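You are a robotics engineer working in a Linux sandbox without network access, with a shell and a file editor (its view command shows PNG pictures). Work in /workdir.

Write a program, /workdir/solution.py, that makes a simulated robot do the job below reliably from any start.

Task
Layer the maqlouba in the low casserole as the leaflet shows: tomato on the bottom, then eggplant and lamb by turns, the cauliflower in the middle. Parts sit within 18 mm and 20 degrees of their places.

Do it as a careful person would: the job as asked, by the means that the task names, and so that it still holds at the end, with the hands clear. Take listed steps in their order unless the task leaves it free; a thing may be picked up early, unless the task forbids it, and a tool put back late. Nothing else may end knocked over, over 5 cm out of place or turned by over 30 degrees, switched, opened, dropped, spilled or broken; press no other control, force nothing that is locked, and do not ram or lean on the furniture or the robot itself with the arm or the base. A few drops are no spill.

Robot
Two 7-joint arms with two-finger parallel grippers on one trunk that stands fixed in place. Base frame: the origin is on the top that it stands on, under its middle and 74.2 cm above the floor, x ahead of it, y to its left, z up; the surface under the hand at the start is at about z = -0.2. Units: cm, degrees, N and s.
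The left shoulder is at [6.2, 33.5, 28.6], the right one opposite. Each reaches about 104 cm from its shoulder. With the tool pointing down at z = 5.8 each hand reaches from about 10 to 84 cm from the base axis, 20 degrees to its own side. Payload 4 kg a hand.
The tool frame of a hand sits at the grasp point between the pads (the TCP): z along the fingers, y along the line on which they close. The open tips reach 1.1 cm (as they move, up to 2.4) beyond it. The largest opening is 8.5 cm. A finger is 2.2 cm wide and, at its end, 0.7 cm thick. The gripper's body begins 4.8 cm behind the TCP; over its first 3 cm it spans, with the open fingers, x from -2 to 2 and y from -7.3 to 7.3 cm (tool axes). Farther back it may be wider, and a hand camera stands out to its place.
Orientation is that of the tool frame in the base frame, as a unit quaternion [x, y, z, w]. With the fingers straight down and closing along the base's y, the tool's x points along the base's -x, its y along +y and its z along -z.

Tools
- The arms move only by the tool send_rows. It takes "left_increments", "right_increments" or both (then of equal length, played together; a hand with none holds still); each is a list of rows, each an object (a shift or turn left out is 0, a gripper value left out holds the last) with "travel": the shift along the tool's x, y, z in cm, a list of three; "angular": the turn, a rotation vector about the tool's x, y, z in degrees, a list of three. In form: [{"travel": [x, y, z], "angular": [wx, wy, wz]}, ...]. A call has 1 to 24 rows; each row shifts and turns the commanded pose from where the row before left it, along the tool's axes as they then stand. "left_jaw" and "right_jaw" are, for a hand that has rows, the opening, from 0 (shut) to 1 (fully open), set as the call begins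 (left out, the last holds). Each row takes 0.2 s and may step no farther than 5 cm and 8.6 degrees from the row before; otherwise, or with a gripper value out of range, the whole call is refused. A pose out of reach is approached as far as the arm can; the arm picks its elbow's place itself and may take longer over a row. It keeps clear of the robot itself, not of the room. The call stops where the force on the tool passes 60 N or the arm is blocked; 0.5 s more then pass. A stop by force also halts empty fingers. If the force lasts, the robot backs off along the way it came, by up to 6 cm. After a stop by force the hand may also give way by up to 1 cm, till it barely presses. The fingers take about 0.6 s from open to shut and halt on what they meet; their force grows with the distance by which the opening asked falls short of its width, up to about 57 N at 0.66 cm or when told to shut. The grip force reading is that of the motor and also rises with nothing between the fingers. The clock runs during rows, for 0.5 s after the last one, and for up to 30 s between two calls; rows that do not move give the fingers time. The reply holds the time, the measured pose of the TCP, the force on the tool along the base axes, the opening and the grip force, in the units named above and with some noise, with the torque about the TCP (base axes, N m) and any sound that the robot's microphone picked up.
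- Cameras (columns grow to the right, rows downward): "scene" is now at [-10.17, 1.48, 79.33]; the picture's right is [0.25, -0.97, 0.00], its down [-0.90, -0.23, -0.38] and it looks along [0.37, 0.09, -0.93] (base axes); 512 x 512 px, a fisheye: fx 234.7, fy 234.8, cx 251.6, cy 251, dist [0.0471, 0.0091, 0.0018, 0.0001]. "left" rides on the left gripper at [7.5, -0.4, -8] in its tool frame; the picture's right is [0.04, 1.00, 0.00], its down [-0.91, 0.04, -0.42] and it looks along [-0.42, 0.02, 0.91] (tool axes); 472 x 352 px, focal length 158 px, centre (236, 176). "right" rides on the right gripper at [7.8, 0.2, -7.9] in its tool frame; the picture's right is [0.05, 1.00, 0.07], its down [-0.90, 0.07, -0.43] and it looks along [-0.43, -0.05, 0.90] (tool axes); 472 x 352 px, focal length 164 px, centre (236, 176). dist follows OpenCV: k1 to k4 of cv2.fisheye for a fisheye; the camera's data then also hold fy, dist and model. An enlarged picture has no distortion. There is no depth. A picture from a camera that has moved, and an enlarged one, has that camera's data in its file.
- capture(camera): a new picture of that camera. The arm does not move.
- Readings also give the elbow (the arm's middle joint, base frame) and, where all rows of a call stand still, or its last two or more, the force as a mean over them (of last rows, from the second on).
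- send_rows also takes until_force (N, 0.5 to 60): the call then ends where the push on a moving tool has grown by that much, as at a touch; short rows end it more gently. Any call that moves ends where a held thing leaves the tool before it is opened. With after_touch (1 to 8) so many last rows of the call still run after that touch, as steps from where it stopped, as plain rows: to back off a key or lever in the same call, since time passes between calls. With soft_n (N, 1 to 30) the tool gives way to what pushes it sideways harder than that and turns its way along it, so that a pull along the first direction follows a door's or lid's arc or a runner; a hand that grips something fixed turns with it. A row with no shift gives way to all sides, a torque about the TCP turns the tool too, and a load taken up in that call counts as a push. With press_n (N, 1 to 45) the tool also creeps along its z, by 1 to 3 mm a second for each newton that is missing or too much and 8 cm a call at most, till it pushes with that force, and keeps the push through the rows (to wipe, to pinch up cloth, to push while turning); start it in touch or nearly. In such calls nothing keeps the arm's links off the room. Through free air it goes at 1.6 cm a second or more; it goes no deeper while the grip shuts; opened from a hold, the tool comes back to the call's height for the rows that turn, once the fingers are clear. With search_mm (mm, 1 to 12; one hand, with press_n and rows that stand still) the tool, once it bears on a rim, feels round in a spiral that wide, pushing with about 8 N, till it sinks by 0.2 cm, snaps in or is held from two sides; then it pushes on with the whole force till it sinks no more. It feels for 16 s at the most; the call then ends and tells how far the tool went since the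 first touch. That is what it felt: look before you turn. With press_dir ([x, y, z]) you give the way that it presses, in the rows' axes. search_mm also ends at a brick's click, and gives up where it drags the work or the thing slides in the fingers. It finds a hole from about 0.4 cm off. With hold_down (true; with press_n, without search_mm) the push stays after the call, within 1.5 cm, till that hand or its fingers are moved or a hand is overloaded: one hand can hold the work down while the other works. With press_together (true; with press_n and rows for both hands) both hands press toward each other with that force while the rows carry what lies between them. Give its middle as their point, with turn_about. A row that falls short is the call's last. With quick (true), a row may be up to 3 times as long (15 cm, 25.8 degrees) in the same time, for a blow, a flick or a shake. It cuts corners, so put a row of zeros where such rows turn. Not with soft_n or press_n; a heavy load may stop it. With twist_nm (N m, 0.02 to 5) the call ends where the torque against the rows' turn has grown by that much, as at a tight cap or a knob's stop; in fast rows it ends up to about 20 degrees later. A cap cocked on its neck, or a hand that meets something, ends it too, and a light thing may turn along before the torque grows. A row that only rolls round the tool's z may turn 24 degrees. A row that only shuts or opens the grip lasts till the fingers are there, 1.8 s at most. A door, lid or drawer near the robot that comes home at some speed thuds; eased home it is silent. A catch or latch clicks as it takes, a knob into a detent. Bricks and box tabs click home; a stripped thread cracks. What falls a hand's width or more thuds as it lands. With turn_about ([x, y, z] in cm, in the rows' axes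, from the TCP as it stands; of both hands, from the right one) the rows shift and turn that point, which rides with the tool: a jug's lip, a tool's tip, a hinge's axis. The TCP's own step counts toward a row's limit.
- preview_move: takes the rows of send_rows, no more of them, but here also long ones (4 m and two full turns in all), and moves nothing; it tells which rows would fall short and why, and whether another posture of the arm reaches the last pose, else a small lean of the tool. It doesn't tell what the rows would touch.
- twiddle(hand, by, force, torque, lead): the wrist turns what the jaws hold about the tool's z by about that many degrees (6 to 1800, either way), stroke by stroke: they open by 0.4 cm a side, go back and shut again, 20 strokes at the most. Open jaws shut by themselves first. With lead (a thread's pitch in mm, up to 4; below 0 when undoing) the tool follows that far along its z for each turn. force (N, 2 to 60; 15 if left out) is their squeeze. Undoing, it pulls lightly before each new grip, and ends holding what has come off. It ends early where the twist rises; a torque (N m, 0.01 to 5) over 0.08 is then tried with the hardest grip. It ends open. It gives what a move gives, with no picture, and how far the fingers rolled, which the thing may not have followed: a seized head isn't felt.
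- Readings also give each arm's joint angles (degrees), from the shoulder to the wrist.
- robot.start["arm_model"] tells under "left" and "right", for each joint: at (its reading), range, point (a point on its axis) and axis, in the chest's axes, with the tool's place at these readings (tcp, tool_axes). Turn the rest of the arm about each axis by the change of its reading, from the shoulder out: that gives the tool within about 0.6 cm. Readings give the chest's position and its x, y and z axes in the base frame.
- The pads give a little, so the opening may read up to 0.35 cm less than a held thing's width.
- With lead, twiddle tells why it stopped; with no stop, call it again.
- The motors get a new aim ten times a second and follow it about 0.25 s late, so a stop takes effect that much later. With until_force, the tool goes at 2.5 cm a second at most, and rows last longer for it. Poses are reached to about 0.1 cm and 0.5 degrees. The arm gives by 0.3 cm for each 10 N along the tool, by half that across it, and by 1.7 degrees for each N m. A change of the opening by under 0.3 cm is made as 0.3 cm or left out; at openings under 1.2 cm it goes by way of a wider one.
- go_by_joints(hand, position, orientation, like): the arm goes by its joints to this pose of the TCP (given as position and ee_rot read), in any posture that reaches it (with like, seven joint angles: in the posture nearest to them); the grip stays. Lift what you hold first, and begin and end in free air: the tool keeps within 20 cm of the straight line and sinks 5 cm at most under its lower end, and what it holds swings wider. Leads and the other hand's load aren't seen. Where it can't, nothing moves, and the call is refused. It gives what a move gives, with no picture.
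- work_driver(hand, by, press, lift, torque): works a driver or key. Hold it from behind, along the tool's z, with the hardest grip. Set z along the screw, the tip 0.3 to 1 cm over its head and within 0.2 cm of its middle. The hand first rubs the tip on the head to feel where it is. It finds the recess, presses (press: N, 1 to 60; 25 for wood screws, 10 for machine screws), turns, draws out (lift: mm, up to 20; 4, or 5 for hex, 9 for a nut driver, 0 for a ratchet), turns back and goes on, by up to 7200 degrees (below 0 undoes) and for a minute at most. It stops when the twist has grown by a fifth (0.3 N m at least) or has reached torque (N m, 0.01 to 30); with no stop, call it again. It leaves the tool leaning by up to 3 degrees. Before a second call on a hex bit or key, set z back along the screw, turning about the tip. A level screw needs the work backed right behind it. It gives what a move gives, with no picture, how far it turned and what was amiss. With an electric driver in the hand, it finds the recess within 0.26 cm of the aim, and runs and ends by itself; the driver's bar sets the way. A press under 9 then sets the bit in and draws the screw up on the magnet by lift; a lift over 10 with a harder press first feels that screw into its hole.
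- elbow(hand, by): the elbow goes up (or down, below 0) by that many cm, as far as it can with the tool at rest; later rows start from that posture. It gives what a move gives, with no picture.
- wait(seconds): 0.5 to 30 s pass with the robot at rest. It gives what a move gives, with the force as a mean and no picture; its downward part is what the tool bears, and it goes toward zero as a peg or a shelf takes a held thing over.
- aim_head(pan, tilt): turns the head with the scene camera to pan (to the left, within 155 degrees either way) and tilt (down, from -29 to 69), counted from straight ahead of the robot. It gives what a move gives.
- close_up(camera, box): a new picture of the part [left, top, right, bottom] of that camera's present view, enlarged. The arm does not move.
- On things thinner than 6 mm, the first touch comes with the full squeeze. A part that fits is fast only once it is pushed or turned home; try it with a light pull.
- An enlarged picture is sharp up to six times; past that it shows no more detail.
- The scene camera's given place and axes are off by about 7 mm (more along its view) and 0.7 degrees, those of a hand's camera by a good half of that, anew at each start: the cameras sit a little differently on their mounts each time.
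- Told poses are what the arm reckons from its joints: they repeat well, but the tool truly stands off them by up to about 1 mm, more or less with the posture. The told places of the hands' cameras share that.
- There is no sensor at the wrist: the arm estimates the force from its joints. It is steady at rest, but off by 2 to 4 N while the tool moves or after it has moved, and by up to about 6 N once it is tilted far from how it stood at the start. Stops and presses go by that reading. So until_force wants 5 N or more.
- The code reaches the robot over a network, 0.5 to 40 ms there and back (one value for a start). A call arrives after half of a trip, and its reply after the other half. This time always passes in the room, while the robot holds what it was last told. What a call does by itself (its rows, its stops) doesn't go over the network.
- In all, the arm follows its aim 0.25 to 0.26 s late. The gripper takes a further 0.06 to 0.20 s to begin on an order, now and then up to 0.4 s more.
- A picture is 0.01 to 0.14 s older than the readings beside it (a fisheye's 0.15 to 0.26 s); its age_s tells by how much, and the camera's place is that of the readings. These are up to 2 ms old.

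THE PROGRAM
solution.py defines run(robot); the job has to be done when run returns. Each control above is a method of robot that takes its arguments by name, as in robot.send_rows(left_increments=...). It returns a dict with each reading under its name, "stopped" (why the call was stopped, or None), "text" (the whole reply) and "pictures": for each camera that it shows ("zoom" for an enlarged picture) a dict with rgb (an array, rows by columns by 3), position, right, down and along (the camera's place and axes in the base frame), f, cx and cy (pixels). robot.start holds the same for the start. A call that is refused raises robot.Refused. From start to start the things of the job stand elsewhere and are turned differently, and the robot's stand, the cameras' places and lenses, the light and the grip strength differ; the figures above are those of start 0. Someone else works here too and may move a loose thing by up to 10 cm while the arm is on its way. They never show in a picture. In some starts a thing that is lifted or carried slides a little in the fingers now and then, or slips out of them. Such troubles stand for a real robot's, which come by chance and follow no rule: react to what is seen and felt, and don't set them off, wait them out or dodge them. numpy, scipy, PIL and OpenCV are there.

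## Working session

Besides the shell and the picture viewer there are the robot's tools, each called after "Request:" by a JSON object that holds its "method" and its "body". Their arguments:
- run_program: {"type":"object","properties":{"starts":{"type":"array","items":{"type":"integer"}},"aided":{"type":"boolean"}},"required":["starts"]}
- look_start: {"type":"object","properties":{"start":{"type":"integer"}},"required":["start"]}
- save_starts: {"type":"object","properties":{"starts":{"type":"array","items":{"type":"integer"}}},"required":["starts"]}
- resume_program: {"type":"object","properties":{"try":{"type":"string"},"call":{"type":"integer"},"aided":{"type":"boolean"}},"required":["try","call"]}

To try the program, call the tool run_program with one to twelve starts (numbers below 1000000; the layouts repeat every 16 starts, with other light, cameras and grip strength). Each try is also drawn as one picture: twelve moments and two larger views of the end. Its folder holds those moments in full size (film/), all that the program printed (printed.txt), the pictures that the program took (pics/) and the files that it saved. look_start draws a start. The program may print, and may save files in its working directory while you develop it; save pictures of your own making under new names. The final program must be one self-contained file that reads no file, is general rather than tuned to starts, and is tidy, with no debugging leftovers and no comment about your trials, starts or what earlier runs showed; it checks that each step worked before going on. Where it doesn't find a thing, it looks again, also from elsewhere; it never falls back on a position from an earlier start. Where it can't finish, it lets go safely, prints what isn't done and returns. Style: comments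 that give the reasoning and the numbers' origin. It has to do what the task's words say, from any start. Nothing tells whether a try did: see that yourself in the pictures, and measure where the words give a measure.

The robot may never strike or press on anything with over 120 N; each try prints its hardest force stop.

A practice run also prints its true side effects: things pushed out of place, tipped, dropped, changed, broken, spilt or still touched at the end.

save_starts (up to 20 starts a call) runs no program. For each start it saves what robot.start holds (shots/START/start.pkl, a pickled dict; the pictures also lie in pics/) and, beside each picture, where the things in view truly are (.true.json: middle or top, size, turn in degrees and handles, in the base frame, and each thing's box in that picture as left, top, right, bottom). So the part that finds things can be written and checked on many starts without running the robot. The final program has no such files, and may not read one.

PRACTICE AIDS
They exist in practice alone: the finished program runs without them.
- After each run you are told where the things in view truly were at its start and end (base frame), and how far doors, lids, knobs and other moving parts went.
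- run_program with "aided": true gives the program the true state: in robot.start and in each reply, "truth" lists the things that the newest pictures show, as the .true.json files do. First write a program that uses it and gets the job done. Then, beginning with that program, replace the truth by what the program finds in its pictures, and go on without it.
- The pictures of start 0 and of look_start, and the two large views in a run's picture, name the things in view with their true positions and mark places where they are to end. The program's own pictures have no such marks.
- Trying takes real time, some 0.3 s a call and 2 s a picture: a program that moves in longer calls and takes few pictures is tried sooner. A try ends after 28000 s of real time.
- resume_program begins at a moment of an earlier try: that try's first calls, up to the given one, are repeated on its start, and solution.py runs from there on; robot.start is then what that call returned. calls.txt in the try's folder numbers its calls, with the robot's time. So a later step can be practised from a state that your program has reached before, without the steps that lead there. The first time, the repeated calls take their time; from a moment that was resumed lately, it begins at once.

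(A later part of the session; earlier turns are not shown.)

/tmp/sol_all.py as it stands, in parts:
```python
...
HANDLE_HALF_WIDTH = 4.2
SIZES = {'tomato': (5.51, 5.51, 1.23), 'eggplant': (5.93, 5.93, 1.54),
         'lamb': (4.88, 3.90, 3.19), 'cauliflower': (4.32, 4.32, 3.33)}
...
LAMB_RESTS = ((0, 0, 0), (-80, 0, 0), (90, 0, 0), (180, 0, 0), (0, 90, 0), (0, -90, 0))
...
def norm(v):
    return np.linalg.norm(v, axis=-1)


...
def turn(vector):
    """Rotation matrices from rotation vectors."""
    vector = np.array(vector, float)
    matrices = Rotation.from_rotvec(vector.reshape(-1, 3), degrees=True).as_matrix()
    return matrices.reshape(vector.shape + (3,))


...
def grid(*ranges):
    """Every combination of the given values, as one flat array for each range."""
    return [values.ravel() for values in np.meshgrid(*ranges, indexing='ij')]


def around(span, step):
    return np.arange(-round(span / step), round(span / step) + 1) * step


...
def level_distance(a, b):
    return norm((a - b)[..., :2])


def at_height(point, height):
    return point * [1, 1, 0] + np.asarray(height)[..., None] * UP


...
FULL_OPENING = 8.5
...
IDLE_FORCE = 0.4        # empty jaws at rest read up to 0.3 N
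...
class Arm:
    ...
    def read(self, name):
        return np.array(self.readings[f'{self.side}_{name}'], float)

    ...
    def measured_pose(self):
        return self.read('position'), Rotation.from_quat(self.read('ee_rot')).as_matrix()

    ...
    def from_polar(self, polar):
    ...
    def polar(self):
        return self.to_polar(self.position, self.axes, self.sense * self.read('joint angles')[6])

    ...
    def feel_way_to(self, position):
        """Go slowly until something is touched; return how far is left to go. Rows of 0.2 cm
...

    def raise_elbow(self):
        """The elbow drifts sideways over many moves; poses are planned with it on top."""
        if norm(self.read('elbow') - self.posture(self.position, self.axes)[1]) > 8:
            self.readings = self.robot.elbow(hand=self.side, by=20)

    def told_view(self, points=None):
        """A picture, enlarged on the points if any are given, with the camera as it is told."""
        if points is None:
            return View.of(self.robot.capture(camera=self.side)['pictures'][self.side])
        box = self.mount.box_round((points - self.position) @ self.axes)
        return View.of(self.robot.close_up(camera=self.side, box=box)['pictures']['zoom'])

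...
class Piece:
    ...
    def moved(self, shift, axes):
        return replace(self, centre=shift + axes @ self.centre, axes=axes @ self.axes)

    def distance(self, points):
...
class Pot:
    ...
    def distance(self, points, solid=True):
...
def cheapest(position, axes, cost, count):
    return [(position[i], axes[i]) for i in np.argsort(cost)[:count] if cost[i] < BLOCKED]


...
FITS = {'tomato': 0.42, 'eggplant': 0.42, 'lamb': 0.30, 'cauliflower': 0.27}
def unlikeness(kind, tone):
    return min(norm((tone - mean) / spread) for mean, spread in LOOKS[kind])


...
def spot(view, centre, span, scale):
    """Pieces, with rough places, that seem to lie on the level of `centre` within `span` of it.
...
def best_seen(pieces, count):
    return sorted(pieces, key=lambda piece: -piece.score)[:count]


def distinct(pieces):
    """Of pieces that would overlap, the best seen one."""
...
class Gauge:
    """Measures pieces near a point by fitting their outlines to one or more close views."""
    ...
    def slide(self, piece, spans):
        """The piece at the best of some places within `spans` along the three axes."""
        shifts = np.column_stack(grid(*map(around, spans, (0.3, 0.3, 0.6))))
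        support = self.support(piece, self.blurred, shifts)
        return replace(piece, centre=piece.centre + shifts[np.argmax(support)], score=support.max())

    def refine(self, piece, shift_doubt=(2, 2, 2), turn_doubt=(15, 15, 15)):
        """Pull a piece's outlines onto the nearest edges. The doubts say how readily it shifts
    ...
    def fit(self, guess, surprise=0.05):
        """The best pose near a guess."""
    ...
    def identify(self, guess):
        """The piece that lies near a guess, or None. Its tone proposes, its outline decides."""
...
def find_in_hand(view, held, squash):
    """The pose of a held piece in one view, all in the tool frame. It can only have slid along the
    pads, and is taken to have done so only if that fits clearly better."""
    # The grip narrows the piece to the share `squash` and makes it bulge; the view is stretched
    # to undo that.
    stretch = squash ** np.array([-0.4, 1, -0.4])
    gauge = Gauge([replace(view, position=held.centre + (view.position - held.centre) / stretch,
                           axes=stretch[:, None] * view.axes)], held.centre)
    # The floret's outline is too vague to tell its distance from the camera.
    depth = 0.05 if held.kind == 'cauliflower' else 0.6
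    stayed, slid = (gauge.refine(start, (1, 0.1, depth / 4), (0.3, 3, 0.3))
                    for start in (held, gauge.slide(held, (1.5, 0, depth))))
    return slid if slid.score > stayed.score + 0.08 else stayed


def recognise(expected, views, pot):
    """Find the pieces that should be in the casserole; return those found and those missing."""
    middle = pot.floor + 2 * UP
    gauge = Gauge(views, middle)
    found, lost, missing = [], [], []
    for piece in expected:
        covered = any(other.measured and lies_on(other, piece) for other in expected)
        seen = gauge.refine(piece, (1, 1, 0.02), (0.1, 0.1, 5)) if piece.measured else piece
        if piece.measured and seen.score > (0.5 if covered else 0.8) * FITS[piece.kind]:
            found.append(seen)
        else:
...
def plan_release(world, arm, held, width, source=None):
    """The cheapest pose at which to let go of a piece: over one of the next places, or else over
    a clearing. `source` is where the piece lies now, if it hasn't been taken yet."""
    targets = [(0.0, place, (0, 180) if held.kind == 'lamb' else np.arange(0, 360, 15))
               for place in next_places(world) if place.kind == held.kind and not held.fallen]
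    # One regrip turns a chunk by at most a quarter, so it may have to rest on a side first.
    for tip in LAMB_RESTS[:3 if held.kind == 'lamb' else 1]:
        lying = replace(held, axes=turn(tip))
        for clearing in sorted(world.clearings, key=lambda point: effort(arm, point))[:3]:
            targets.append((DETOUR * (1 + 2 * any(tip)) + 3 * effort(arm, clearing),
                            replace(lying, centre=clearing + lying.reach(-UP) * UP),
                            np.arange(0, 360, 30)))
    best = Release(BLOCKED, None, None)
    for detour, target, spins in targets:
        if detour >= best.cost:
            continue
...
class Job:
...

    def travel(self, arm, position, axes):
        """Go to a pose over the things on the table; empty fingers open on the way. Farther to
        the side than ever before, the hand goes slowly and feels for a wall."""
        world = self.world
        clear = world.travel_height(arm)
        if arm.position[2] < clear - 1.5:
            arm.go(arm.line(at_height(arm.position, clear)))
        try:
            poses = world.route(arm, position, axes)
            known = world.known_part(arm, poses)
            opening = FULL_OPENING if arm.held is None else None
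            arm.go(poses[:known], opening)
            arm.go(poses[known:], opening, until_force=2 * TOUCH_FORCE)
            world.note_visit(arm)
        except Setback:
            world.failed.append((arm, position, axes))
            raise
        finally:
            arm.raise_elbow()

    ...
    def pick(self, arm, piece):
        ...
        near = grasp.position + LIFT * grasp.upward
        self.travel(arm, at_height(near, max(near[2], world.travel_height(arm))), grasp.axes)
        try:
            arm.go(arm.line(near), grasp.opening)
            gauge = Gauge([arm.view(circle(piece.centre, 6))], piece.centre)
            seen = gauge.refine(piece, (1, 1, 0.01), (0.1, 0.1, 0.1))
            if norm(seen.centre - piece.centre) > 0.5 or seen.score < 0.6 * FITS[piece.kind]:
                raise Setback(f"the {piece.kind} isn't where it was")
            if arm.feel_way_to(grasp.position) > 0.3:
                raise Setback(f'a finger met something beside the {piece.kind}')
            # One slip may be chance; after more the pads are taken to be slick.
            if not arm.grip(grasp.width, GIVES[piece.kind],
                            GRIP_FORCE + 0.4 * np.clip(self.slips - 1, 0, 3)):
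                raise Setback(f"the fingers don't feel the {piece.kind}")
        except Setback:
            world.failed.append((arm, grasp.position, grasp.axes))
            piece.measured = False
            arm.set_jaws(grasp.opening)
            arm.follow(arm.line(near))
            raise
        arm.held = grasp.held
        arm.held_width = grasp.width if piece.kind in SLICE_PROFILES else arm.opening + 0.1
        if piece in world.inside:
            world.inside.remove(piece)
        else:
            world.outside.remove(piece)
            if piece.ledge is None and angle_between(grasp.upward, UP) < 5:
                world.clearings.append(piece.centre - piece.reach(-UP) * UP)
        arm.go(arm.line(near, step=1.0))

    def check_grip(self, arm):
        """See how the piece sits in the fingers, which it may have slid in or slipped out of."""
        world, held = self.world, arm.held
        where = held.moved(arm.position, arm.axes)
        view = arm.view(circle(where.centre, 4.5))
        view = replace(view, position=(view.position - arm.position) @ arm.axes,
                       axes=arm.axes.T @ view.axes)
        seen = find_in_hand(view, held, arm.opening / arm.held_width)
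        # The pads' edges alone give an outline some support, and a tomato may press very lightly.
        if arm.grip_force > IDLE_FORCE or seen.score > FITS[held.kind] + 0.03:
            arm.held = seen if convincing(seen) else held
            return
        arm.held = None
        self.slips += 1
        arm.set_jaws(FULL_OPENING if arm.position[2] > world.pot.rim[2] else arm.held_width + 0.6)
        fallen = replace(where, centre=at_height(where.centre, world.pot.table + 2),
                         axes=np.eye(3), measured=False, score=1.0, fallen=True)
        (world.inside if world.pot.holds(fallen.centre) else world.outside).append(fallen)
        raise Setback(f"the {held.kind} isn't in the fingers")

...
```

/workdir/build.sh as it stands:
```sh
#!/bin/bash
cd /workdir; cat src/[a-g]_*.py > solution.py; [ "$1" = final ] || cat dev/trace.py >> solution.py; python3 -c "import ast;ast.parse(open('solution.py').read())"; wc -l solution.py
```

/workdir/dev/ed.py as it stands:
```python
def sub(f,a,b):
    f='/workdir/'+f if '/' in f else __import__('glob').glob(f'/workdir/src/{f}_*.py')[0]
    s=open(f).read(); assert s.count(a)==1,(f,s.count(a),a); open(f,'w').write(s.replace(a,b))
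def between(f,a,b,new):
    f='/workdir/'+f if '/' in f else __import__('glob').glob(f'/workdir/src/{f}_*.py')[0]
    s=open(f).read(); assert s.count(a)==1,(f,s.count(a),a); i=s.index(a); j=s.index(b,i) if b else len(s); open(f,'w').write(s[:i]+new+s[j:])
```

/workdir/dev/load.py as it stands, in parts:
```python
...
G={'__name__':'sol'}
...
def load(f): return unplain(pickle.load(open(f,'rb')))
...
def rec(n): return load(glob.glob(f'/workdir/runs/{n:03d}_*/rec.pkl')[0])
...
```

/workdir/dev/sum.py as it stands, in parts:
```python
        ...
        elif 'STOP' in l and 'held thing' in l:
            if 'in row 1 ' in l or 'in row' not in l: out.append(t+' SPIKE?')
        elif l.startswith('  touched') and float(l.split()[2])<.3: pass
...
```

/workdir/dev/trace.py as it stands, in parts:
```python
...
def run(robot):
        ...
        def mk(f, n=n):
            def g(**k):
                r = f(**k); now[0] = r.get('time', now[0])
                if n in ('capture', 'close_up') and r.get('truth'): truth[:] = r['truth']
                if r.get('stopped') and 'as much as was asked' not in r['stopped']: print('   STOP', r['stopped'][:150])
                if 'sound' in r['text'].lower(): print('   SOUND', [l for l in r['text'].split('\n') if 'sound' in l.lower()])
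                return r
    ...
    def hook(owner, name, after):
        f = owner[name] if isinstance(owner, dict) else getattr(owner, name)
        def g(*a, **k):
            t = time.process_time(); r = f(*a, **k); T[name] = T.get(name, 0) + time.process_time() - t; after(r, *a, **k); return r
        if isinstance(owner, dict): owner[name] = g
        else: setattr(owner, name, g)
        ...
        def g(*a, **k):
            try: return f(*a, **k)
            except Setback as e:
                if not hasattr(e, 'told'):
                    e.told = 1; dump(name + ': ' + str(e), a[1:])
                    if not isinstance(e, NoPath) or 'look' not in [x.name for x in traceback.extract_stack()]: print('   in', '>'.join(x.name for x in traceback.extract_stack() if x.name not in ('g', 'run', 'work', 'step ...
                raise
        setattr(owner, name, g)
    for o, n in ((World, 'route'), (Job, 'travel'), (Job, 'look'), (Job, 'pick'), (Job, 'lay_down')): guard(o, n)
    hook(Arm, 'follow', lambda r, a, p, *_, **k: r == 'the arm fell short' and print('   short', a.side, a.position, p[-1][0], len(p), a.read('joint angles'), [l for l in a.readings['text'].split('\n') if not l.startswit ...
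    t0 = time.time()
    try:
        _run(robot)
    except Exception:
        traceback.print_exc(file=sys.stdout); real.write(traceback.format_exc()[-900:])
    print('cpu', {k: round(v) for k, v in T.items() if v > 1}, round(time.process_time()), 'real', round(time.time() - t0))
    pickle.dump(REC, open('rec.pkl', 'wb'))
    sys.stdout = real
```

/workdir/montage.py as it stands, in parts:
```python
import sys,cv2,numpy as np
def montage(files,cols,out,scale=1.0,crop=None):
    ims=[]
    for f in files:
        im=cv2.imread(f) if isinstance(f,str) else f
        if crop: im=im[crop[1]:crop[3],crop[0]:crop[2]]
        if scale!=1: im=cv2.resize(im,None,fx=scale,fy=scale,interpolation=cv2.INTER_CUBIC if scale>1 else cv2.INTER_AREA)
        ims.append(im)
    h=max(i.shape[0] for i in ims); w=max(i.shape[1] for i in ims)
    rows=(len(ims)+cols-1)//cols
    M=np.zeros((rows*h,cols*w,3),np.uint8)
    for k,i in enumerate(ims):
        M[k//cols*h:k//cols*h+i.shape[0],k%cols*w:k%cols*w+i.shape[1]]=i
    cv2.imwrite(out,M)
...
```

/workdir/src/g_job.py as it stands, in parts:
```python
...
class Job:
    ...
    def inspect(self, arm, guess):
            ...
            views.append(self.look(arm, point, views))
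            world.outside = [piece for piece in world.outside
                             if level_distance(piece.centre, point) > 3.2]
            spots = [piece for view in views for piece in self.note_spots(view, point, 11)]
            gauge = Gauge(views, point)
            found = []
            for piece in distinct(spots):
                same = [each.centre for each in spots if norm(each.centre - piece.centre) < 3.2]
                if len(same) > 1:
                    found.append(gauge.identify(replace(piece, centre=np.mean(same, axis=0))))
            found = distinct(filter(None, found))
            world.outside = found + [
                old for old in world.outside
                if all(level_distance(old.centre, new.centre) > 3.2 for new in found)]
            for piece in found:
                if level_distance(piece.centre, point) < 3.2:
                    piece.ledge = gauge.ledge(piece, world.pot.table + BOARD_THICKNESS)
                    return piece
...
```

```bash
cd /workdir; python - <<'E'
import sys; sys.path.insert(0,'dev')
from ed import *
sub('b','''    def told_view(''','''    def unwind(self):
        """Turn joint 3 to its middle and joint 1 against it. This leaves the hand where it is if
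        the upper arm stands upright."""
        angles = self.read('joint angles')
        angles[[0, 2]] -= angles[2]
        self.readings = self.robot.go_by_joints(
            hand=self.side, position=self.position.tolist(), like=angles.tolist(),
            orientation=Rotation.from_matrix(self.axes).as_quat().tolist())
        self.position, self.axes = self.measured_pose()

    def told_view(''')
sub('b','''    def raise_elbow(''','''    def feels_piece(self):
        """Whether the jaws press on something; a faint force is read several times."""
        forces = [self.grip_force]
        while len(forces) < 6 and np.mean(forces) < 2 * IDLE_FORCE:
            self.readings = self.robot.wait(seconds=0.5)
            forces.append(self.grip_force)
        return np.mean(forces) > 0.7 * IDLE_FORCE

    def raise_elbow(''')
sub('g','if arm.grip_force > IDLE_FORCE or seen.score > FITS[held.kind] + 0.03:','if seen.score > FITS[held.kind] + 0.03 or arm.feels_piece():')
sub('g','''    def travel(self, arm, position, axes):
        """Go to a pose over''','''    def travel(self, arm, position, axes):
        """Joints 1 and 3 may wind against each other, toward their stops, when the upper arm
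        passes the vertical. They are wound back before going on, with the wrist 28 cm out."""
        if abs(arm.read('joint angles')[2]) > 75:
            direction = np.clip(arm.polar()[1], -40, 40)
            poses = arm.from_polar(np.column_stack(
                grid(28, direction + around(60, 15), 24, 0, 0, 0)))
            cost = (self.world.cost(arm, *poses, FULL_OPENING, passing=True)
                    + norm(poses[0] - arm.position) / 100)
            for pose in cheapest(*poses, cost, 1):
                with suppress(NoPath, self.robot.Refused):
                    self.fly(arm, *pose)
                    arm.unwind()
        self.fly(arm, position, axes)

    def fly(self, arm, position, axes):
        """Go to a pose over''')
sub('g','if arm.feel_way_to(grasp.position) > 0.3:','if arm.feel_way_to(grasp.position) > 0.6:')
sub('g','''        arm.held = grasp.held
''','''        arm.held = grasp.held.moved((grasp.position - arm.position) @ arm.axes, np.eye(3))
''')
sub('e','''    stayed, slid = (gauge.refine(start, (1, 0.1, depth / 4), (0.3, 3, 0.3))
                    for start in (held, gauge.slide(held, (1.5, 0, depth))))
''','''    swung = [gauge.slide(replace(held, axes=turn([0, angle, 0]) @ held.axes), (1.5, 0, depth))
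             for angle in around(0 if held.kind == 'cauliflower' else 24, 8)]
    stayed, slid = (gauge.refine(start, (1, 0.1, depth / 4), (0.3, 3, 0.3))
                    for start in (held, *best_seen(swung, 1)))
''')
sub('e','''It can only have slid along the
    pads, and is taken to have done so only if that fits clearly better."""''','''It can only have slid or swung
    between the pads, and is taken to have done so only if that fits clearly better."""''')
sub('f','''    # One regrip turns a chunk by at most a quarter, so it may have to rest on a side first.
    for tip in LAMB_RESTS[:3 if held.kind == 'lamb' else 1]:
''','''    # One regrip turns a piece by at most a quarter, and less from inside the casserole, so it may
    # have to rest on another face first.
    rests = {'lamb': LAMB_RESTS[:4], 'cauliflower': ((0, 0, 0), (150, 0, 0))}
    for tip in rests.get(held.kind, ((0, 0, 0),)):
''')
sub('dev/trace.py',"print('   STOP', r['stopped'][:150])","print('   STOP', r['stopped'][:70], [(r[s + '_gripper_width'], r[s + '_finger_force']) for s in ('left', 'right') if s + '_increments' in k])")
sub('dev/trace.py',"    t0 = time.time()","    hook(Arm, 'unwind', lambda r, a: print('  unwound', a.side, a.read('joint angles'), a.readings['stopped'], a.polar()))\n    t0 = time.time()")
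sub('dev/trace.py',"(Job, 'travel')","(Job, 'fly')")
sub('dev/sum.py',"t+' SPIKE?'","t+' SPIKE? '+l[l.index('['):]")
E
./build.sh; grep -E "^stock|inspect.*eggp" runs/039_start9/log.txt | sed 's/Leaflet.*\] //' | cut -c1-330; cat > dev/t_hand2.py <<'E'
from load import *
import collections
E=collections.defaultdict(list)
for f in sorted(glob.glob('/workdir/runs/03[89]_*/rec.pkl')):
    for i,r in enumerate(load(f)):
        if r[0]!='hand': continue
        (v,),h,old,pos,ax,sq=r[1]; new=find_in_hand(v,h,sq)
        T=[t for t in r[2] if t['name'].startswith(h.kind)]
        a,b=old.moved(pos,ax),new.moved(pos,ax)
        t=min(T,key=lambda t:norm(a.centre-t['centre']),default=None)
        if t is None or norm(a.centre-t['centre'])>4: E['empty'].append(round(float(new.score),2)); continue
        if abs(new.score-old.score)>.01: print(f[14:26],i,h.kind[:4],a.centre-t['centre'],round(a.tilt),round(a.score,2),'->',b.centre-t['centre'],round(b.tilt),round(b.score,2),'T',t['tilt'])
print(E)
E
cd dev; python t_hand2.py
```

```text
2006 solution.py
stock t(38,-40)73 e(8,7)73 t(29,-47)72 t(2,-43)71 t(35,-53)70 t(17,-40)69 t(43,-55)67 t(32,-62)65 e(35,14)62 e(13,-3)61 l(28,-1)49 l(27,16)48 l(13,16)37 c(10,-12)37 l(10,-8)26 l(3,8)24 l(14,-23)23 c(14,-18)22 l(40,-21)22 c(3,-5)21
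stock t(40,-40)74 e(10,7)73 t(31,-47)72 t(2,-43)71 t(37,-53)70 t(17,-40)68 t(45,-55)67 t(34,-62)65 e(37,14)62 e(13,-3)61 l(28,-0)48 l(30,16)48 c(9,-12)37 l(15,16)37 l(10,-8)27 l(3,8)24 l(14,-23)24 l(14,-18)22 l(43,-21)22 c(3,-4)21
462s inspect right eggp [9.89 7.14 1.27] 2 -> eggp [9.59 8.12 0.68] t11 s0.78 ledge err [0.09 0.02 0.18] T11
518s inspect right eggp [36.87 14.09  1.27] 2 -> eggp [37.16 14.97  0.9 ] t16 s0.79 ledge err [ 0.06 -0.03  0.2 ] T16
stock e(12,-2)61 l(28,-0)48 l(30,16)47 c(9,-11)40 l(15,17)38 l(2,8)26 t(41,-30)25 l(13,-18)25 l(13,-23)23 c(2,-4)21
623s inspect right eggp [11.8  -2.23  1.27] 2 -> eggp [11.67 -2.02  0.8 ] t16 s0.77 err [ 0.07 -0.02  0.  ] T17
038_start15/ 39 toma [-0.11 -0.04  0.05] 1 0.5 -> [-0.1  -0.21 -0.4 ] 9 0.6 T 3
038_start7/r 82 lamb [0.18 0.05 0.03] 1 0.25 -> [ 0.24 -0.42 -0.4 ] 9 0.38 T 1
038_start8/r 16 toma [-0.11  0.04  0.14] 1 0.8 -> [-0.04 -0.01  0.11] 2 0.69 T 0
039_start13/ 23 toma [0.88 0.05 0.72] 28 0.21 -> [0.32 0.01 0.51] 20 0.64 T 18
039_start13/ 24 toma [-0.89  1.72  0.63] 4 0.42 -> [-0.86  1.69  0.56] 6 0.49 T 10
039_start13/ 71 lamb [0.01 0.07 0.09] 0 0.46 -> [0.04 0.12 0.13] 8 0.54 T 0
039_start29/ 5 toma [ 0.01 -0.02  0.1 ] 2 0.77 -> [ 0.04 -0.06  0.04] 2 0.64 T 0
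039_start29/ 23 toma [0.17 0.06 0.76] 29 0.33 -> [0.58 0.13 0.69] 21 0.5 T 17
039_start6/r 86 lamb [0.06 0.09 0.07] 2 0.48 -> [0.11 0.04 0.15] 8 0.56 T 0
defaultdict(<class 'list'>, {'empty': [0.12, 0.13, 0.11, 0.18, 0.24, 0.06, 0.25, 0.33, 0.25, 0.23]})
```

```bash
cd /workdir; python - <<'E'
import sys; sys.path.insert(0,'dev')
from ed import *
between('e','''    swung = [gauge.slide''','''

def recognise''','''    starts = [(held, 0.0)]
    for angle in around(0 if held.kind == 'cauliflower' else 24, 8):
        swung = replace(held, axes=turn([0, angle, 0]) @ held.axes)
        starts.append((gauge.slide(swung, (1.5, 0, depth)), 0.08 + abs(angle) / 100))
    fits = [(gauge.refine(start, (1, 0.1, depth / 4), (0.3, 3, 0.3)), margin)
            for start, margin in starts]
    return max(fits, key=lambda fit: fit[0].score - fit[1])[0]
''')
E
./build.sh; cd dev; python t_hand2.py; python - <<'E'
from load import *
R=load('/workdir/runs/039_start9/rec.pkl'); ims=[]
for i,r in enumerate(R):
    if r[0]=='inspect' and r[1][1].kind=='eggplant':
        views,g,res,pot=r[1]; point=at_height(g.centre,pot.table+2)
        spots=[p for v in views for p in spot(v,point,11,pot.scale) if pot.distance(p.centre)>0]; G=Gauge(views,point); F=[]
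        for piece in distinct(spots):
            same=[e.centre for e in spots if norm(e.centre-piece.centre)<3.2]
            f=len(same)>1 and G.identify(replace(piece,centre=np.mean(same,axis=0)))
            print(i,len(same),piece.kind,piece.centre,round(piece.score,2),'->',f and (f.kind,f.centre,round(f.score,2),round(unlikeness(f.kind,f.tone),1),round(f.tilt)))
        break
E
```

```text
2008 solution.py
039_start13/ 23 toma [0.88 0.05 0.72] 28 0.21 -> [0.32 0.01 0.51] 20 0.64 T 18
039_start29/ 23 toma [0.17 0.06 0.76] 29 0.33 -> [0.58 0.13 0.69] 21 0.5 T 17
defaultdict(<class 'list'>, {'empty': [0.12, 0.13, 0.11, 0.1, 0.08, 0.06, 0.08, 0.17, 0.2, 0.23]})
44 2 eggplant [9.52 8.11 1.27] 0.69 -> ('eggplant', array([9.59, 8.12, 0.68]), np.float64(0.78), np.float64(1.9), 11)
44 2 eggplant [11.02 -1.49  1.27] 0.41 -> ('cauliflower', array([10.94, -1.93,  1.16]), np.float64(0.35), np.float64(3.6), 0)
44 1 lamb [14.47 16.96  1.27] 0.26 -> False
44 1 lamb [2.77 7.21 1.27] 0.21 -> False
```

```bash
cd /workdir; python - <<'E'
import sys; sys.path.insert(0,'dev')
from ed import *
sub('g','''                if len(same) > 1:
''','''                if len(same) > 1 and level_distance(piece.centre, point) < 8:
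''')
E
./build.sh; python -c "import solution"
```

```text
2008 solution.py
```

Request:
{"method": "run_program", "body": {"starts": [4,48,49,5,45,22,19,24], "aided": true}}

```text
start 4: the program ran to its end; ended at 814 s after 494 calls; force stops 0; side effects: none; picture: runs/040_start4/film.png
truly, at the start (base frame, cm): low casserole middle [29.4, -16.6, 3.6], turned -95.0 degrees; tomato slice middle [29.9, 12.6, 1.2], turned -36.0 degrees; tomato slice middle [6.1, -43.8, 0.0], turned -111.0 degrees; tomato slice middle [21.5, -60.0, 0.0], turned 100.0 degrees; tomato slice middle [30.6, -53.7, 1.1], turned -25.0 degrees; tomato slice middle [37.8, -36.0, 1.1], turned 154.0 degrees; tomato slice middle [41.4, -50.5, 0.6], turned -160.0 degrees; eggplant slice middle [11.6, 19.6, 0.1], turned -125.0 degrees; lamb chunk middle [9.8, 8.1, 0.9], turned 133.0 degrees; eggplant slice middle [20.3, -33.9, 1.3], turned 24.0 degrees; lamb chunk middle [23.0, 6.5, 2.2], turned 37.0 degrees; eggplant slice middle [25.5, 24.2, 0.1], turned -164.0 degrees; lamb chunk middle [36.3, 2.8, 2.2], turned -26.0 degrees; cauliflower floret middle [40.2, 18.4, 2.2], turned -153.0 degrees; leaflet middle [56.8, -16.2, 12.6], turned -91.0 degrees; white cutting board middle [27.8, -43.8, -0.1], turned -99.0 degrees
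truly, at the end (base frame, cm): low casserole middle [29.4, -16.6, 3.6], turned -95.0 degrees; tomato slice middle [30.1, -9.4, 0.5], turned -40.0 degrees; tomato slice middle [23.4, -12.3, 0.5], turned -116.0 degrees; tomato slice middle [28.9, -23.7, 0.5], turned 110.0 degrees; tomato slice middle [23.0, -19.6, 0.5], turned -80.0 degrees; tomato slice middle [35.9, -13.6, 0.5], turned -76.0 degrees; tomato slice middle [35.3, -20.6, 0.5], turned 134.0 degrees; tomato slice middle [29.4, -16.6, 0.5], turned -166.0 degrees; eggplant slice middle [36.2, -16.9, 1.9], turned 156.0 degrees; lamb chunk middle [22.9, -16.0, 2.7], turned 84.0 degrees; eggplant slice middle [25.5, -22.1, 1.9], turned 78.0 degrees; lamb chunk middle [31.8, -21.9, 2.7], turned 25.0 degrees; eggplant slice middle [26.5, -10.3, 1.9], turned -169.0 degrees; lamb chunk middle [33.0, -11.5, 2.7], turned -34.0 degrees; cauliflower floret middle [29.5, -16.4, 2.8], turned 158.0 degrees; white cutting board middle [27.8, -43.8, -0.1], turned -99.0 degrees

start 48: the program ran to its end; ended at 1195 s after 672 calls; force stops 0; side effects: none; picture: runs/040_start48/film.png
truly, at the start (base frame, cm): low casserole middle [34.5, -5.5, 4.0], turned -87.0 degrees; tomato slice middle [59.4, -31.8, 0.4], turned -49.0 degrees; tomato slice middle [21.8, -42.0, 1.5], turned 49.0 degrees; tomato slice middle [40.8, -44.1, 1.5], turned -97.0 degrees; tomato slice middle [10.0, 2.0, 0.4], turned -76.0 degrees; tomato slice middle [28.9, -27.7, 1.5], turned 124.0 degrees; tomato slice middle [41.2, -32.0, 1.5], turned 76.0 degrees; tomato slice middle [20.5, -28.2, 1.5], turned -12.0 degrees; eggplant slice middle [16.3, 30.4, 0.5], turned 168.0 degrees; lamb chunk middle [18.8,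 15.4, 2.6], turned -10.0 degrees; eggplant slice middle [34.3, 21.8, 1.8], turned -114.0 degrees; lamb chunk middle [24.5, 17.6, 2.6], turned -149.0 degrees; eggplant slice middle [43.8, 31.8, 1.7], turned -156.0 degrees; lamb chunk middle [29.2, 34.1, 1.4], turned -47.0 degrees; cauliflower floret middle [41.8, 14.8, 2.7], turned 30.0 degrees; leaflet middle [61.4, -4.2, 13.0], turned -87.0 degrees
truly, at the end (base frame, cm): low casserole middle [34.5, -5.5, 4.0], turned -87.0 degrees; tomato slice middle [40.6, -8.6, 0.9], turned -137.0 degrees; tomato slice middle [34.8, -12.4, 0.9], turned 126.0 degrees; tomato slice middle [34.5, -5.6, 0.9], turned -95.0 degrees; tomato slice middle [28.2, -2.2, 0.9], turned -117.0 degrees; tomato slice middle [34.2, 1.4, 0.9], turned 7.0 degrees; tomato slice middle [28.8, -9.2, 0.9], turned 79.0 degrees; tomato slice middle [40.4, -1.7, 0.9], turned 94.0 degrees; eggplant slice middle [31.4, -11.4, 2.3], turned -115.0 degrees; lamb chunk middle [9.1, 1.6, 1.2], turned 20.0 degrees; eggplant slice middle [40.8, -5.1, 2.3], turned -82.0 degrees; lamb chunk middle [37.7, -10.5, 3.1], turned -148.0 degrees; eggplant slice middle [30.9, 0.3, 2.3], turned -151.0 degrees; lamb chunk middle [28.8, -5.7, 3.1], turned -89.0 degrees; cauliflower floret middle [41.8, 14.8, 2.7], turned 30.0 degrees; white cutting board middle [32.0, -38.5, 0.3], turned -91.0 degrees

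start 49: the program ran to its end; ended at 747 s after 461 calls; force stops 0; side effects: none; picture: runs/040_start49/film.png
truly, at the start (base frame, cm): low casserole middle [39.2, -27.9, 3.5], turned -91.0 degrees; tomato slice middle [30.4, -45.2, 1.2], turned -149.0 degrees; tomato slice middle [15.1, -48.6, 0.0], turned 174.0 degrees; tomato slice middle [28.7, -76.0, 0.0], turned 11.0 degrees; tomato slice middle [43.9, -62.9, 1.2], turned 41.0 degrees; tomato slice middle [32.0, -61.3, 1.2], turned -97.0 degrees; tomato slice middle [24.1, -5.6, 1.2], turned -102.0 degrees; tomato slice middle [51.8, -59.5, 1.2], turned 25.0 degrees; eggplant slice middle [50.2, -47.3, 1.4], turned 56.0 degrees; lamb chunk middle [17.5, -9.7, 1.0], turned -80.0 degrees; eggplant slice middle [52.0, 7.2, 0.2], turned 44.0 degrees; lamb chunk middle [32.3, -3.8, 2.2], turned 52.0 degrees; eggplant slice middle [47.4, -11.0, 1.3], turned 172.0 degrees; lamb chunk middle [28.4, 4.6, 2.2], turned 162.0 degrees; cauliflower floret middle [42.2, 13.3, 1.0], turned 69.0 degrees; white cutting board middle [40.9, -55.5, 0.0], turned -82.0 degrees
truly, at the end (base frame, cm): low casserole middle [39.2, -27.9, 3.5], turned -91.0 degrees; tomato slice middle [33.0, -31.4, 0.5], turned -135.0 degrees; tomato slice middle [39.2, -21.1, 0.5], turned 143.0 degrees; tomato slice middle [39.1, -34.8, 0.5], turned 10.0 degrees; tomato slice middle [44.9, -31.2, 0.5], turned 41.0 degrees; tomato slice middle [39.1, -28.0, 0.5], turned -67.0 degrees; tomato slice middle [33.4, -24.5, 0.5], turned -163.0 degrees; tomato slice middle [45.2, -24.5, 0.5], turned 25.0 degrees; eggplant slice middle [45.5, -27.9, 1.9], turned 56.0 degrees; lamb chunk middle [33.6, -27.7, 2.7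], turned -92.0 degrees; eggplant slice middle [35.8, -33.3, 1.9], turned 43.0 degrees; lamb chunk middle [42.3, -32.4, 2.7], turned 28.0 degrees; eggplant slice middle [36.0, -22.3, 1.9], turned 127.0 degrees; lamb chunk middle [42.0, -23.1, 2.7], turned 151.0 degrees; cauliflower floret middle [39.3, -27.8, 2.7], turned 68.0 degrees; white cutting board middle [40.9, -55.5, 0.0], turned -82.0 degrees

start 5: the program ran to its end; ended at 842 s after 488 calls; force stops 0; side effects: none; picture: runs/040_start5/film.png
truly, at the start (base frame, cm): low casserole middle [34.6, -5.0, 3.8], turned -94.0 degrees; tomato slice middle [26.2, 28.6, 1.4], turned -148.0 degrees; tomato slice middle [20.1, -34.7, 1.4], turned -147.0 degrees; tomato slice middle [11.3, -23.0, 0.2], turned 35.0 degrees; tomato slice middle [27.0, -37.6, 1.4], turned -76.0 degrees; tomato slice middle [45.8, -34.3, 1.0], turned 119.0 degrees; tomato slice middle [27.8, -46.6, 1.4], turned 21.0 degrees; eggplant slice middle [36.6, 26.6, 1.5], turned -72.0 degrees; lamb chunk middle [44.4, 17.9, 2.4], turned 58.0 degrees; eggplant slice middle [34.5, -26.4, 1.6], turned 92.0 degrees; lamb chunk middle [14.5, 6.8, 1.2], turned 15.0 degrees; eggplant slice middle [38.5, 34.3, 0.4], turned 118.0 degrees; lamb chunk middle [51.5, 31.5, 1.4], turned -34.0 degrees; cauliflower floret middle [37.8, 13.4, 2.4], turned -13.0 degrees; leaflet middle [61.3, -8.3, 12.9], turned -96.0 degrees; small serving board middle [36.1, 20.2, 0.2], turned -95.0 degrees
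truly, at the end (base frame, cm): low casserole middle [34.6, -5.0, 3.8], turned -94.0 degrees; tomato slice middle [35.1, 2.0, 0.7], turned -152.0 degrees; tomato slice middle [29.0, -1.0, 0.7], turned -166.0 degrees; tomato slice middle [41.2, -1.9, 0.7], turned 138.0 degrees; tomato slice middle [34.3, -12.1, 0.7], turned 160.0 degrees; tomato slice middle [28.4, -8.0, 0.7], turned -66.0 degrees; tomato slice middle [40.5, -8.9, 0.7], turned 138.0 degrees; tomato slice middle [34.7, -5.0, 0.7], turned 17.0 degrees; eggplant slice middle [41.0, -5.5, 2.1], turned -121.0 degrees; lamb chunk middle [37.8, -0.3, 2.9], turned -33.0 degrees; eggplant slice middle [32.0, 1.2, 2.1], turned 87.0 degrees; lamb chunk middle [37.5, -10.2, 2.9], turned 22.0 degrees; eggplant slice middle [31.2, -10.5, 2.1], turned 100.0 degrees; lamb chunk middle [28.5, -4.5, 2.9], turned 84.0 degrees; cauliflower floret middle [34.4, -5.0, 3.0], turned -29.0 degrees; white cutting board middle [29.8, -33.4, 0.2], turned -97.0 degrees

start 45: the program ran to its end; ended at 904 s after 536 calls; force stops 0; side effects: none; picture: runs/040_start45/film.png
truly, at the start (base frame, cm): low casserole middle [32.3, -15.1, 3.1], turned -79.0 degrees; tomato slice middle [23.1, -41.7, 1.0], turned -76.0 degrees; tomato slice middle [11.0, -48.0, -0.3], turned 154.0 degrees; tomato slice middle [17.5, -59.4, 0.9], turned 20.0 degrees; tomato slice middle [32.1, -42.2, 1.0], turned 34.0 degrees; tomato slice middle [10.1, -23.1, -0.3], turned 2.0 degrees; tomato slice middle [40.9, -39.9, 1.0], turned -85.0 degrees; tomato slice middle [33.2, -52.6, 1.0], turned 8.0 degrees; eggplant slice middle [16.3, 11.9, -0.1], turned 157.0 degrees; lamb chunk middle [35.9, 1.7, 1.9], turned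 107.0 degrees; eggplant slice middle [27.3, 15.3, 1.1], turned -37.0 degrees; lamb chunk middle [26.6, 4.6, 1.9], turned -15.0 degrees; eggplant slice middle [38.7, 22.6, -0.1], turned -83.0 degrees; lamb chunk middle [11.3, -5.6, 0.7], turned 88.0 degrees; cauliflower floret middle [48.2, 14.0, 0.7], turned -127.0 degrees; small serving board middle [32.6, 8.0, -0.2], turned -92.0 degrees
truly, at the end (base frame, cm): low casserole middle [32.3, -15.1, 3.1], turned -79.0 degrees; tomato slice middle [27.3, -19.6, 0.2], turned -20.0 degrees; tomato slice middle [31.1, -8.6, 0.2], turned 106.0 degrees; tomato slice middle [32.3, -15.2, 0.2], turned 44.0 degrees; tomato slice middle [26.0, -13.0, 0.2], turned 29.0 degrees; tomato slice middle [38.6, -17.3, 0.2], turned 59.0 degrees; tomato slice middle [37.3, -10.8, 0.2], turned -101.0 degrees; tomato slice middle [33.7, -21.5, 0.2], turned 50.0 degrees; eggplant slice middle [30.3, -21.1, 1.5], turned -147.0 degrees; lamb chunk middle [35.9, -19.4, 2.3], turned 43.0 degrees; eggplant slice middle [28.2, -10.5, 1.5], turned -25.0 degrees; lamb chunk middle [34.2, -9.7, 2.3], turned -20.0 degrees; eggplant slice middle [38.4, -14.1, 1.5], turned -102.0 degrees; lamb chunk middle [26.6, -16.3, 2.3], turned 101.0 degrees; cauliflower floret middle [32.0, -15.1, 2.4], turned -174.0 degrees; white cutting board middle [32.6, -48.6, -0.2], turned -92.0 degrees

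start 22: the program ran to its end; ended at 793 s after 498 calls; force stops 0; side effects: none; picture: runs/040_start22/film.png
truly, at the start (base frame, cm): low casserole middle [32.2, 2.9, 3.4], turned -72.0 degrees; tomato slice middle [30.7, -16.4, 1.1], turned 134.0 degrees; tomato slice middle [14.4, -24.9, -0.1], turned 114.0 degrees; tomato slice middle [31.3, -44.7, -0.1], turned 68.0 degrees; tomato slice middle [57.3, -31.9, -0.1], turned 84.0 degrees; tomato slice middle [36.2, -28.1, 1.1], turned 127.0 degrees; tomato slice middle [41.3, -20.0, 1.1], turned -123.0 degrees; tomato slice middle [44.6, -30.4, 1.1], turned -56.0 degrees; eggplant slice middle [21.5, 30.3, 1.3], turned 97.0 degrees; lamb chunk middle [14.4, 26.6, 0.8], turned 54.0 degrees; eggplant slice middle [26.0, 20.8, 1.3], turned -83.0 degrees; lamb chunk middle [39.1, 40.7, 0.8], turned -59.0 degrees; eggplant slice middle [33.6, 24.7, 1.3], turned 96.0 degrees; lamb chunk middle [43.6, 19.1, 2.1], turned -127.0 degrees; cauliflower floret middle [28.6, 39.6, 0.9], turned -87.0 degrees; leaflet middle [61.4, 1.0, 12.5], turned -82.0 degrees
truly, at the end (base frame, cm): low casserole middle [32.2, 2.9, 3.4], turned -72.0 degrees; tomato slice middle [30.2, 9.4, 0.4], turned 137.0 degrees; tomato slice middle [25.4, 4.4, 0.4], turned 57.0 degrees; tomato slice middle [36.9, 8.0, 0.4], turned 56.0 degrees; tomato slice middle [39.1, 1.5, 0.4], turned 118.0 degrees; tomato slice middle [27.6, -2.3, 0.4], turned 115.0 degrees; tomato slice middle [34.4, -3.6, 0.4], turned -120.0 degrees; tomato slice middle [32.3, 2.9, 0.4], turned -54.0 degrees; eggplant slice middle [30.9, -3.8, 1.7], turned 160.0 degrees; lamb chunk middle [36.5, -1.1, 2.6], turned 47.0 degrees; eggplant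 slice middle [27.2, 7.5, 1.7], turned -79.0 degrees; lamb chunk middle [33.3, 8.5, 2.6], turned -12.0 degrees; eggplant slice middle [38.4, 4.7, 1.7], turned 69.0 degrees; lamb chunk middle [26.7, 1.0, 2.6], turned -72.0 degrees; cauliflower floret middle [32.4, 2.5, 2.6], turned -99.0 degrees; small serving board middle [33.8, 26.7, -0.1], turned -89.0 degrees

start 19: the program ran to its end; ended at 846 s after 515 calls; force stops 0; side effects: none; picture: runs/040_start19/film.png
truly, at the start (base frame, cm): low casserole middle [36.1, -4.3, 3.3], turned -85.0 degrees; tomato slice middle [30.0, -31.3, 0.8], turned -176.0 degrees; tomato slice middle [15.6, -17.5, -0.3], turned -151.0 degrees; tomato slice middle [45.2, -41.1, 0.8], turned 158.0 degrees; tomato slice middle [37.7, -25.4, 0.8], turned -134.0 degrees; tomato slice middle [23.7, -53.9, -0.3], turned 178.0 degrees; tomato slice middle [47.6, -29.1, 0.8], turned 64.0 degrees; tomato slice middle [34.3, -39.4, 0.8], turned 31.0 degrees; eggplant slice middle [18.3, 19.8, 1.1], turned -176.0 degrees; lamb chunk middle [35.7, 18.0, 1.9], turned 61.0 degrees; eggplant slice middle [26.4, 33.0, -0.1], turned 82.0 degrees; lamb chunk middle [47.8, 30.7, 0.7], turned -166.0 degrees; eggplant slice middle [40.4, 30.1, 1.1], turned -129.0 degrees; lamb chunk middle [29.2, 22.9, 1.9], turned 10.0 degrees; cauliflower floret middle [29.5, 13.5, 2.0], turned 61.0 degrees; leaflet middle [64.1, -7.9, 12.4], turned -84.0 degrees
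truly, at the end (base frame, cm): low casserole middle [36.1, -4.3, 3.3], turned -85.0 degrees; tomato slice middle [35.6, 2.7, 0.2], turned 54.0 degrees; tomato slice middle [41.8, -0.3, 0.2], turned 155.0 degrees; tomato slice middle [42.4, -7.3, 0.2], turned -167.0 degrees; tomato slice middle [36.8, -11.0, 0.2], turned -144.0 degrees; tomato slice middle [29.9, -1.4, 0.2], turned 108.0 degrees; tomato slice middle [36.1, -4.4, 0.2], turned 72.0 degrees; tomato slice middle [30.4, -8.3, 0.2], turned 6.0 degrees; eggplant slice middle [33.4, -10.2, 1.6], turned -114.0 degrees; lamb chunk middle [30.3, -4.9, 2.4], turned 94.0 degrees; eggplant slice middle [32.3, 1.1, 1.6], turned 87.0 degrees; lamb chunk middle [38.6, 0.8, 2.4], turned 152.0 degrees; eggplant slice middle [42.6, -3.8, 1.6], turned -124.0 degrees; lamb chunk middle [39.3, -9.0, 2.4], turned 35.0 degrees; cauliflower floret middle [36.2, -4.4, 2.5], turned 51.0 degrees; white cutting board middle [37.8, -33.5, -0.3], turned -87.0 degrees

start 24: the program ran to its end; ended at 802 s after 507 calls; force stops 0; side effects: none; picture: runs/040_start24/film.png
truly, at the start (base frame, cm): low casserole middle [36.0, -3.7, 3.7], turned -96.0 degrees; tomato slice middle [39.1, -31.8, 1.3], turned 78.0 degrees; tomato slice middle [13.8, -18.5, 0.1], turned 143.0 degrees; tomato slice middle [50.7, -32.4, 1.3], turned -14.0 degrees; tomato slice middle [37.8, -53.6, 0.1], turned -25.0 degrees; tomato slice middle [43.7, -38.8, 1.3], turned 69.0 degrees; tomato slice middle [16.8, -40.8, 0.1], turned 122.0 degrees; tomato slice middle [48.6, -45.2, 1.3], turned -141.0 degrees; eggplant slice middle [43.1, 23.9, 1.5], turned -40.0 degrees; lamb chunk middle [16.8, 22.9, 1.1], turned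 2.0 degrees; eggplant slice middle [15.4, 15.0, 0.3], turned 74.0 degrees; lamb chunk middle [29.7, 33.2, 1.1], turned -158.0 degrees; eggplant slice middle [40.0, 33.6, 0.3], turned 123.0 degrees; lamb chunk middle [50.7, 21.6, 1.1], turned 36.0 degrees; cauliflower floret middle [24.0, 15.1, 2.4], turned 49.0 degrees; small serving board middle [33.2, 19.0, 0.1], turned -83.0 degrees
truly, at the end (base frame, cm): low casserole middle [36.0, -3.7, 3.7], turned -96.0 degrees; tomato slice middle [36.7, 3.4, 0.6], turned 88.0 degrees; tomato slice middle [30.1, 0.5, 0.6], turned 33.0 degrees; tomato slice middle [35.9, -3.7, 0.6], turned -18.0 degrees; tomato slice middle [29.7, -6.5, 0.6], turned -106.0 degrees; tomato slice middle [41.6, -7.6, 0.6], turned 123.0 degrees; tomato slice middle [42.6, -0.7, 0.6], turned -16.0 degrees; tomato slice middle [35.4, -10.4, 0.6], turned -132.0 degrees; eggplant slice middle [33.2, 2.5, 2.0], turned -45.0 degrees; lamb chunk middle [29.8, -3.0, 2.8], turned 82.0 degrees; eggplant slice middle [42.2, -4.2, 2.0], turned 97.0 degrees; lamb chunk middle [38.2, -8.9, 2.8], turned -156.0 degrees; eggplant slice middle [32.0, -8.9, 2.0], turned 73.0 degrees; lamb chunk middle [39.5, 1.3, 2.8], turned -33.0 degrees; cauliflower floret middle [36.0, -3.5, 2.9], turned -2.0 degrees; small serving board middle [33.2, 19.0, 0.1], turned -83.0 degrees
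```

```bash
cd /workdir && n=$(ls -d runs/* | tail -1 | cut -c6-8); python dev/sum.py $n '*' 16
```

```text
== 040_start19
122s in lay_down>travel fly right 5
122s ~stopped in row 13 (right hand): the held thing left the tool.
122s hand d[0. 0.07 0.05] r[-0. -3. 0.] toma [36.89 -5.1 11.09] t2 s0.12 err [-1.91 2.2 10.89] T0 w-0.34 F0.0
122s in lay_down right 7
122s ~the tomato isn't in the fingers.
122s review 2 t3.6/80!
122s review 3 t3.6/76!
583s touched, left 0.6 [0.9 0.9 1.8]
583s in pick left 66
583s ~a finger met something beside the eggplant.
616s inspect right eggp [18.27 19.72 1.19] 3 -> None
11 lines; ez [-0.12  0.24]   review 2 t0.2/59 t0.1/32 t0.1/25 e0.1/65 e0.2/73 e0.1/62 l0.5/53 l0.1/47 l0.4/39 t0.2/26 t0.1/26 t0.1/25 c0.1/66 t0.1/22  
== 040_start22
171s hand d[-0.08 -0.03 -0.04] r[-0. 2. 0.] toma [ 41.31 -20.18 11.59] t2 s0.77 err [ 0.11 -0.18 0.09] T0 w-0.27 F0.1
585s SPIKE? [(3.81, 2.3)]
585s in pick left 64
585s ~stopped in row 1 (left hand): the held thing left the tool.
4 lines; ez [-0.11  0.16]   review 2 t0.2/59 t0.3/34 t0.2/28 t0.2/27 t0.3/30 t0.2/32 e0.2/73 e0.5/67 e0.3/64 l0.3/53 l0.1/52 l0.3/55 c0.4/62 t0.2/24  
== 040_start24
314s in lay_down right 28
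314s ~stopped in row 3 (right hand): the held thing left the tool.
357s SPIKE? [(5.28, 1.0)]
357s in pick right 35
357s ~stopped in row 1 (right hand): the held thing left the tool.
548s SPIKE? [(5.85, 1.2)]
6 lines; ez [-0.06  0.21]   review 2 t0.3/64 t0.3/29 t0.2/24 t0.2/23 t0.3/25 t0.4/27 e0.2/73 e0.3/72 e0.2/70 l0.3/55 l0.3/41 t0.3/27 l0.2/48 c0.3/65  
== 040_start4
418s grasp c4.22 w5.6 o6.5 lean38 dir-130 held[0.72 0. 1.78] j[-19. 34. -4.]
507s touched, left 0.56 [ 0.9 -0.7 1.1]
2 lines; ez [-0.03  0.21]   review 2 t0.2/50 e0.3/71 e0.3/70 e0.3/66 l0.2/58 l0.3/47 l0.4/50 t0.2/35 t0.2/32 c0.0/65 t0.2/26 t0.1/32 t0.1/31 t0.4/23  
== 040_start45
 unwound right [-45.7 1.4 -5.4 118.7 0. 60.1 0.1] None [ 28.07 -40.23 23.94 0.18 0.19 -0.01]
157s grasp c6.74 w5.2 o6.1 lean1 dir90 held[-0.61 0. 1.92] j[ -6. 12. -120.]
157s hand d[ 0.68 -0.04 0.62] r[0. 4. 0.] toma [ 14.95 -59.26 10.25] t25 s0.85 err [ 0.05 0.04 -0.05] T22 w-0.23 F1.4
157s in lay_down>travel fly right 5
157s ~stopped in row 6 (right hand): the held thing left the tool.
157s hand d[ 0.3 0.08 -0.19] r[-0. -1. -0.] toma [ 21.41 -56.23 10.5 ] t30 s0.12 err [1.21 0.67 9.5 ] T0 w-0.32 F0.1
157s in lay_down right 7
157s ~the tomato isn't in the fingers.
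193s unwound right [ 34. -1. 75.2 120.3 1.1 60.3 0.8] None [ 28.15 -40.12 23.99 0.03 0.25 0.35]
486s ~no more tomato was in sight.
486s review 2 MISSING
486s review 3 MISSING
540s in pick right 50
540s ~stopped in row 5 (right hand): the held thing left the tool.
14 lines; ez [0.01 0.39]   review 2 t0.2/57 t0.2/23 t0.2/25 t0.2/23 t0.1/36 t0.1/28 e0.2/71 e0.1/74 e0.1/66 l0.1/56 l0.3/41 l0.1/46 t0.3/26 c0.3/67  
== 040_start48
168s SPIKE? [(5.3, 2.1)]
456s hand d[-0.61 0.05 0.02] r[ 0. -5. -0.] eggp [43.5 34.02 12.13] t20 s0.77 err [-0. -0.18 0.33] T20 w-0.03 F1.9
589s SPIKE? [(4.28, 2.7)]
706s inspect left lamb [18.67 15.96 1.9 ] 3 -> None
712s release c16.95 [10.39 2.2 3.03] lean31 j[-75. 31. 8.]
712s release c16.66 [10.34 2.16 3.04] lean31 j[-75. 32. 8.]
768s hand d[-0.1 0.03 -0.05] r[-0. 0. -0.] lamb [ 9.8 0.69 12.32] t169 s0.17 err [ 0.2 -0.81 11.12] T171 w-0.13 F0.0
768s in lay_down left 82
768s ~the lamb isn't in the fingers.
818s hand d[ 0.62 -0.05 0.1 ] r[-0. 2. 0.] lamb [10.24 0.92 11.94] t168 s0.20 err [ 0.64 -0.68 10.74] T171 w-0.17 F0.1
818s in lay_down left 86
818s ~the lamb isn't in the fingers.
873s grasp None
873s in pick left 88
873s ~no grasp of the lamb has room.
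894s grasp None
57 lines; ez [-0.09  0.21]   review 2 t0.2/77 t0.2/29 t0.2/25 t0.1/33 t0.1/48 t0.1/22 t0.2/47 e0.3/75 e0.3/68 e0.2/69 l0.3/52 l0.5/46  
== 040_start49
223s SPIKE? [(4.91, 2.1)]
223s in lay_down>travel fly right 17
223s ~stopped in row 1 (right hand): the held thing left the tool.
608s hand d[-0.51 0.01 0.49] r[ 0. -1. -0.] lamb [31.85 -4.32 11.33] t1 s0.50 err [-0.35 -0.52 -0.47] T0 w-0.10 F2.5
608s hand d[-0.07 -0.03 -0.09] r[-0. -1. -0.] lamb [ 41.69 -32.81 11.41] t1 s0.43 err [-0.41 -0.31 -0.39] T1 w-0.10 F2.5
5 lines; ez [-0.02  0.16]   review 2 t0.3/53 t0.2/25 t0.2/22 t0.1/30 t0.4/23 e0.2/61 e0.2/70 e0.3/58 l0.5/49 l0.7/51 t0.2/29 l0.3/49 c0.1/65 t0.2/50  
== 040_start5
134s in pick right 4
134s ~the tomato isn't where it was.
203s inspect right toma [ 45.83 -34.22 1.16] 3 -> None
729s grasp c5.70 w4.9 o6.7 lean8 dir-33 held[0. 0. 1.02] j[-9. 41. 47.]
729s release c6.29 [29.06 -4.45 3.86] lean53 j[ -28. 93. -155.]
729s release c5.27 [29.12 -4.62 3.95] lean52 j[ -27. 92. -155.]
6 lines; ez [0.02 0.2 ]   review 2 t0.2/61 t0.1/23 t0.1/31 t0.3/34 t0.2/25 t0.3/34 e0.4/69 e0.3/68 e0.2/71 l0.4/49 l0.4/57 t0.1/22 l0.2/48 c0.2/67  
```

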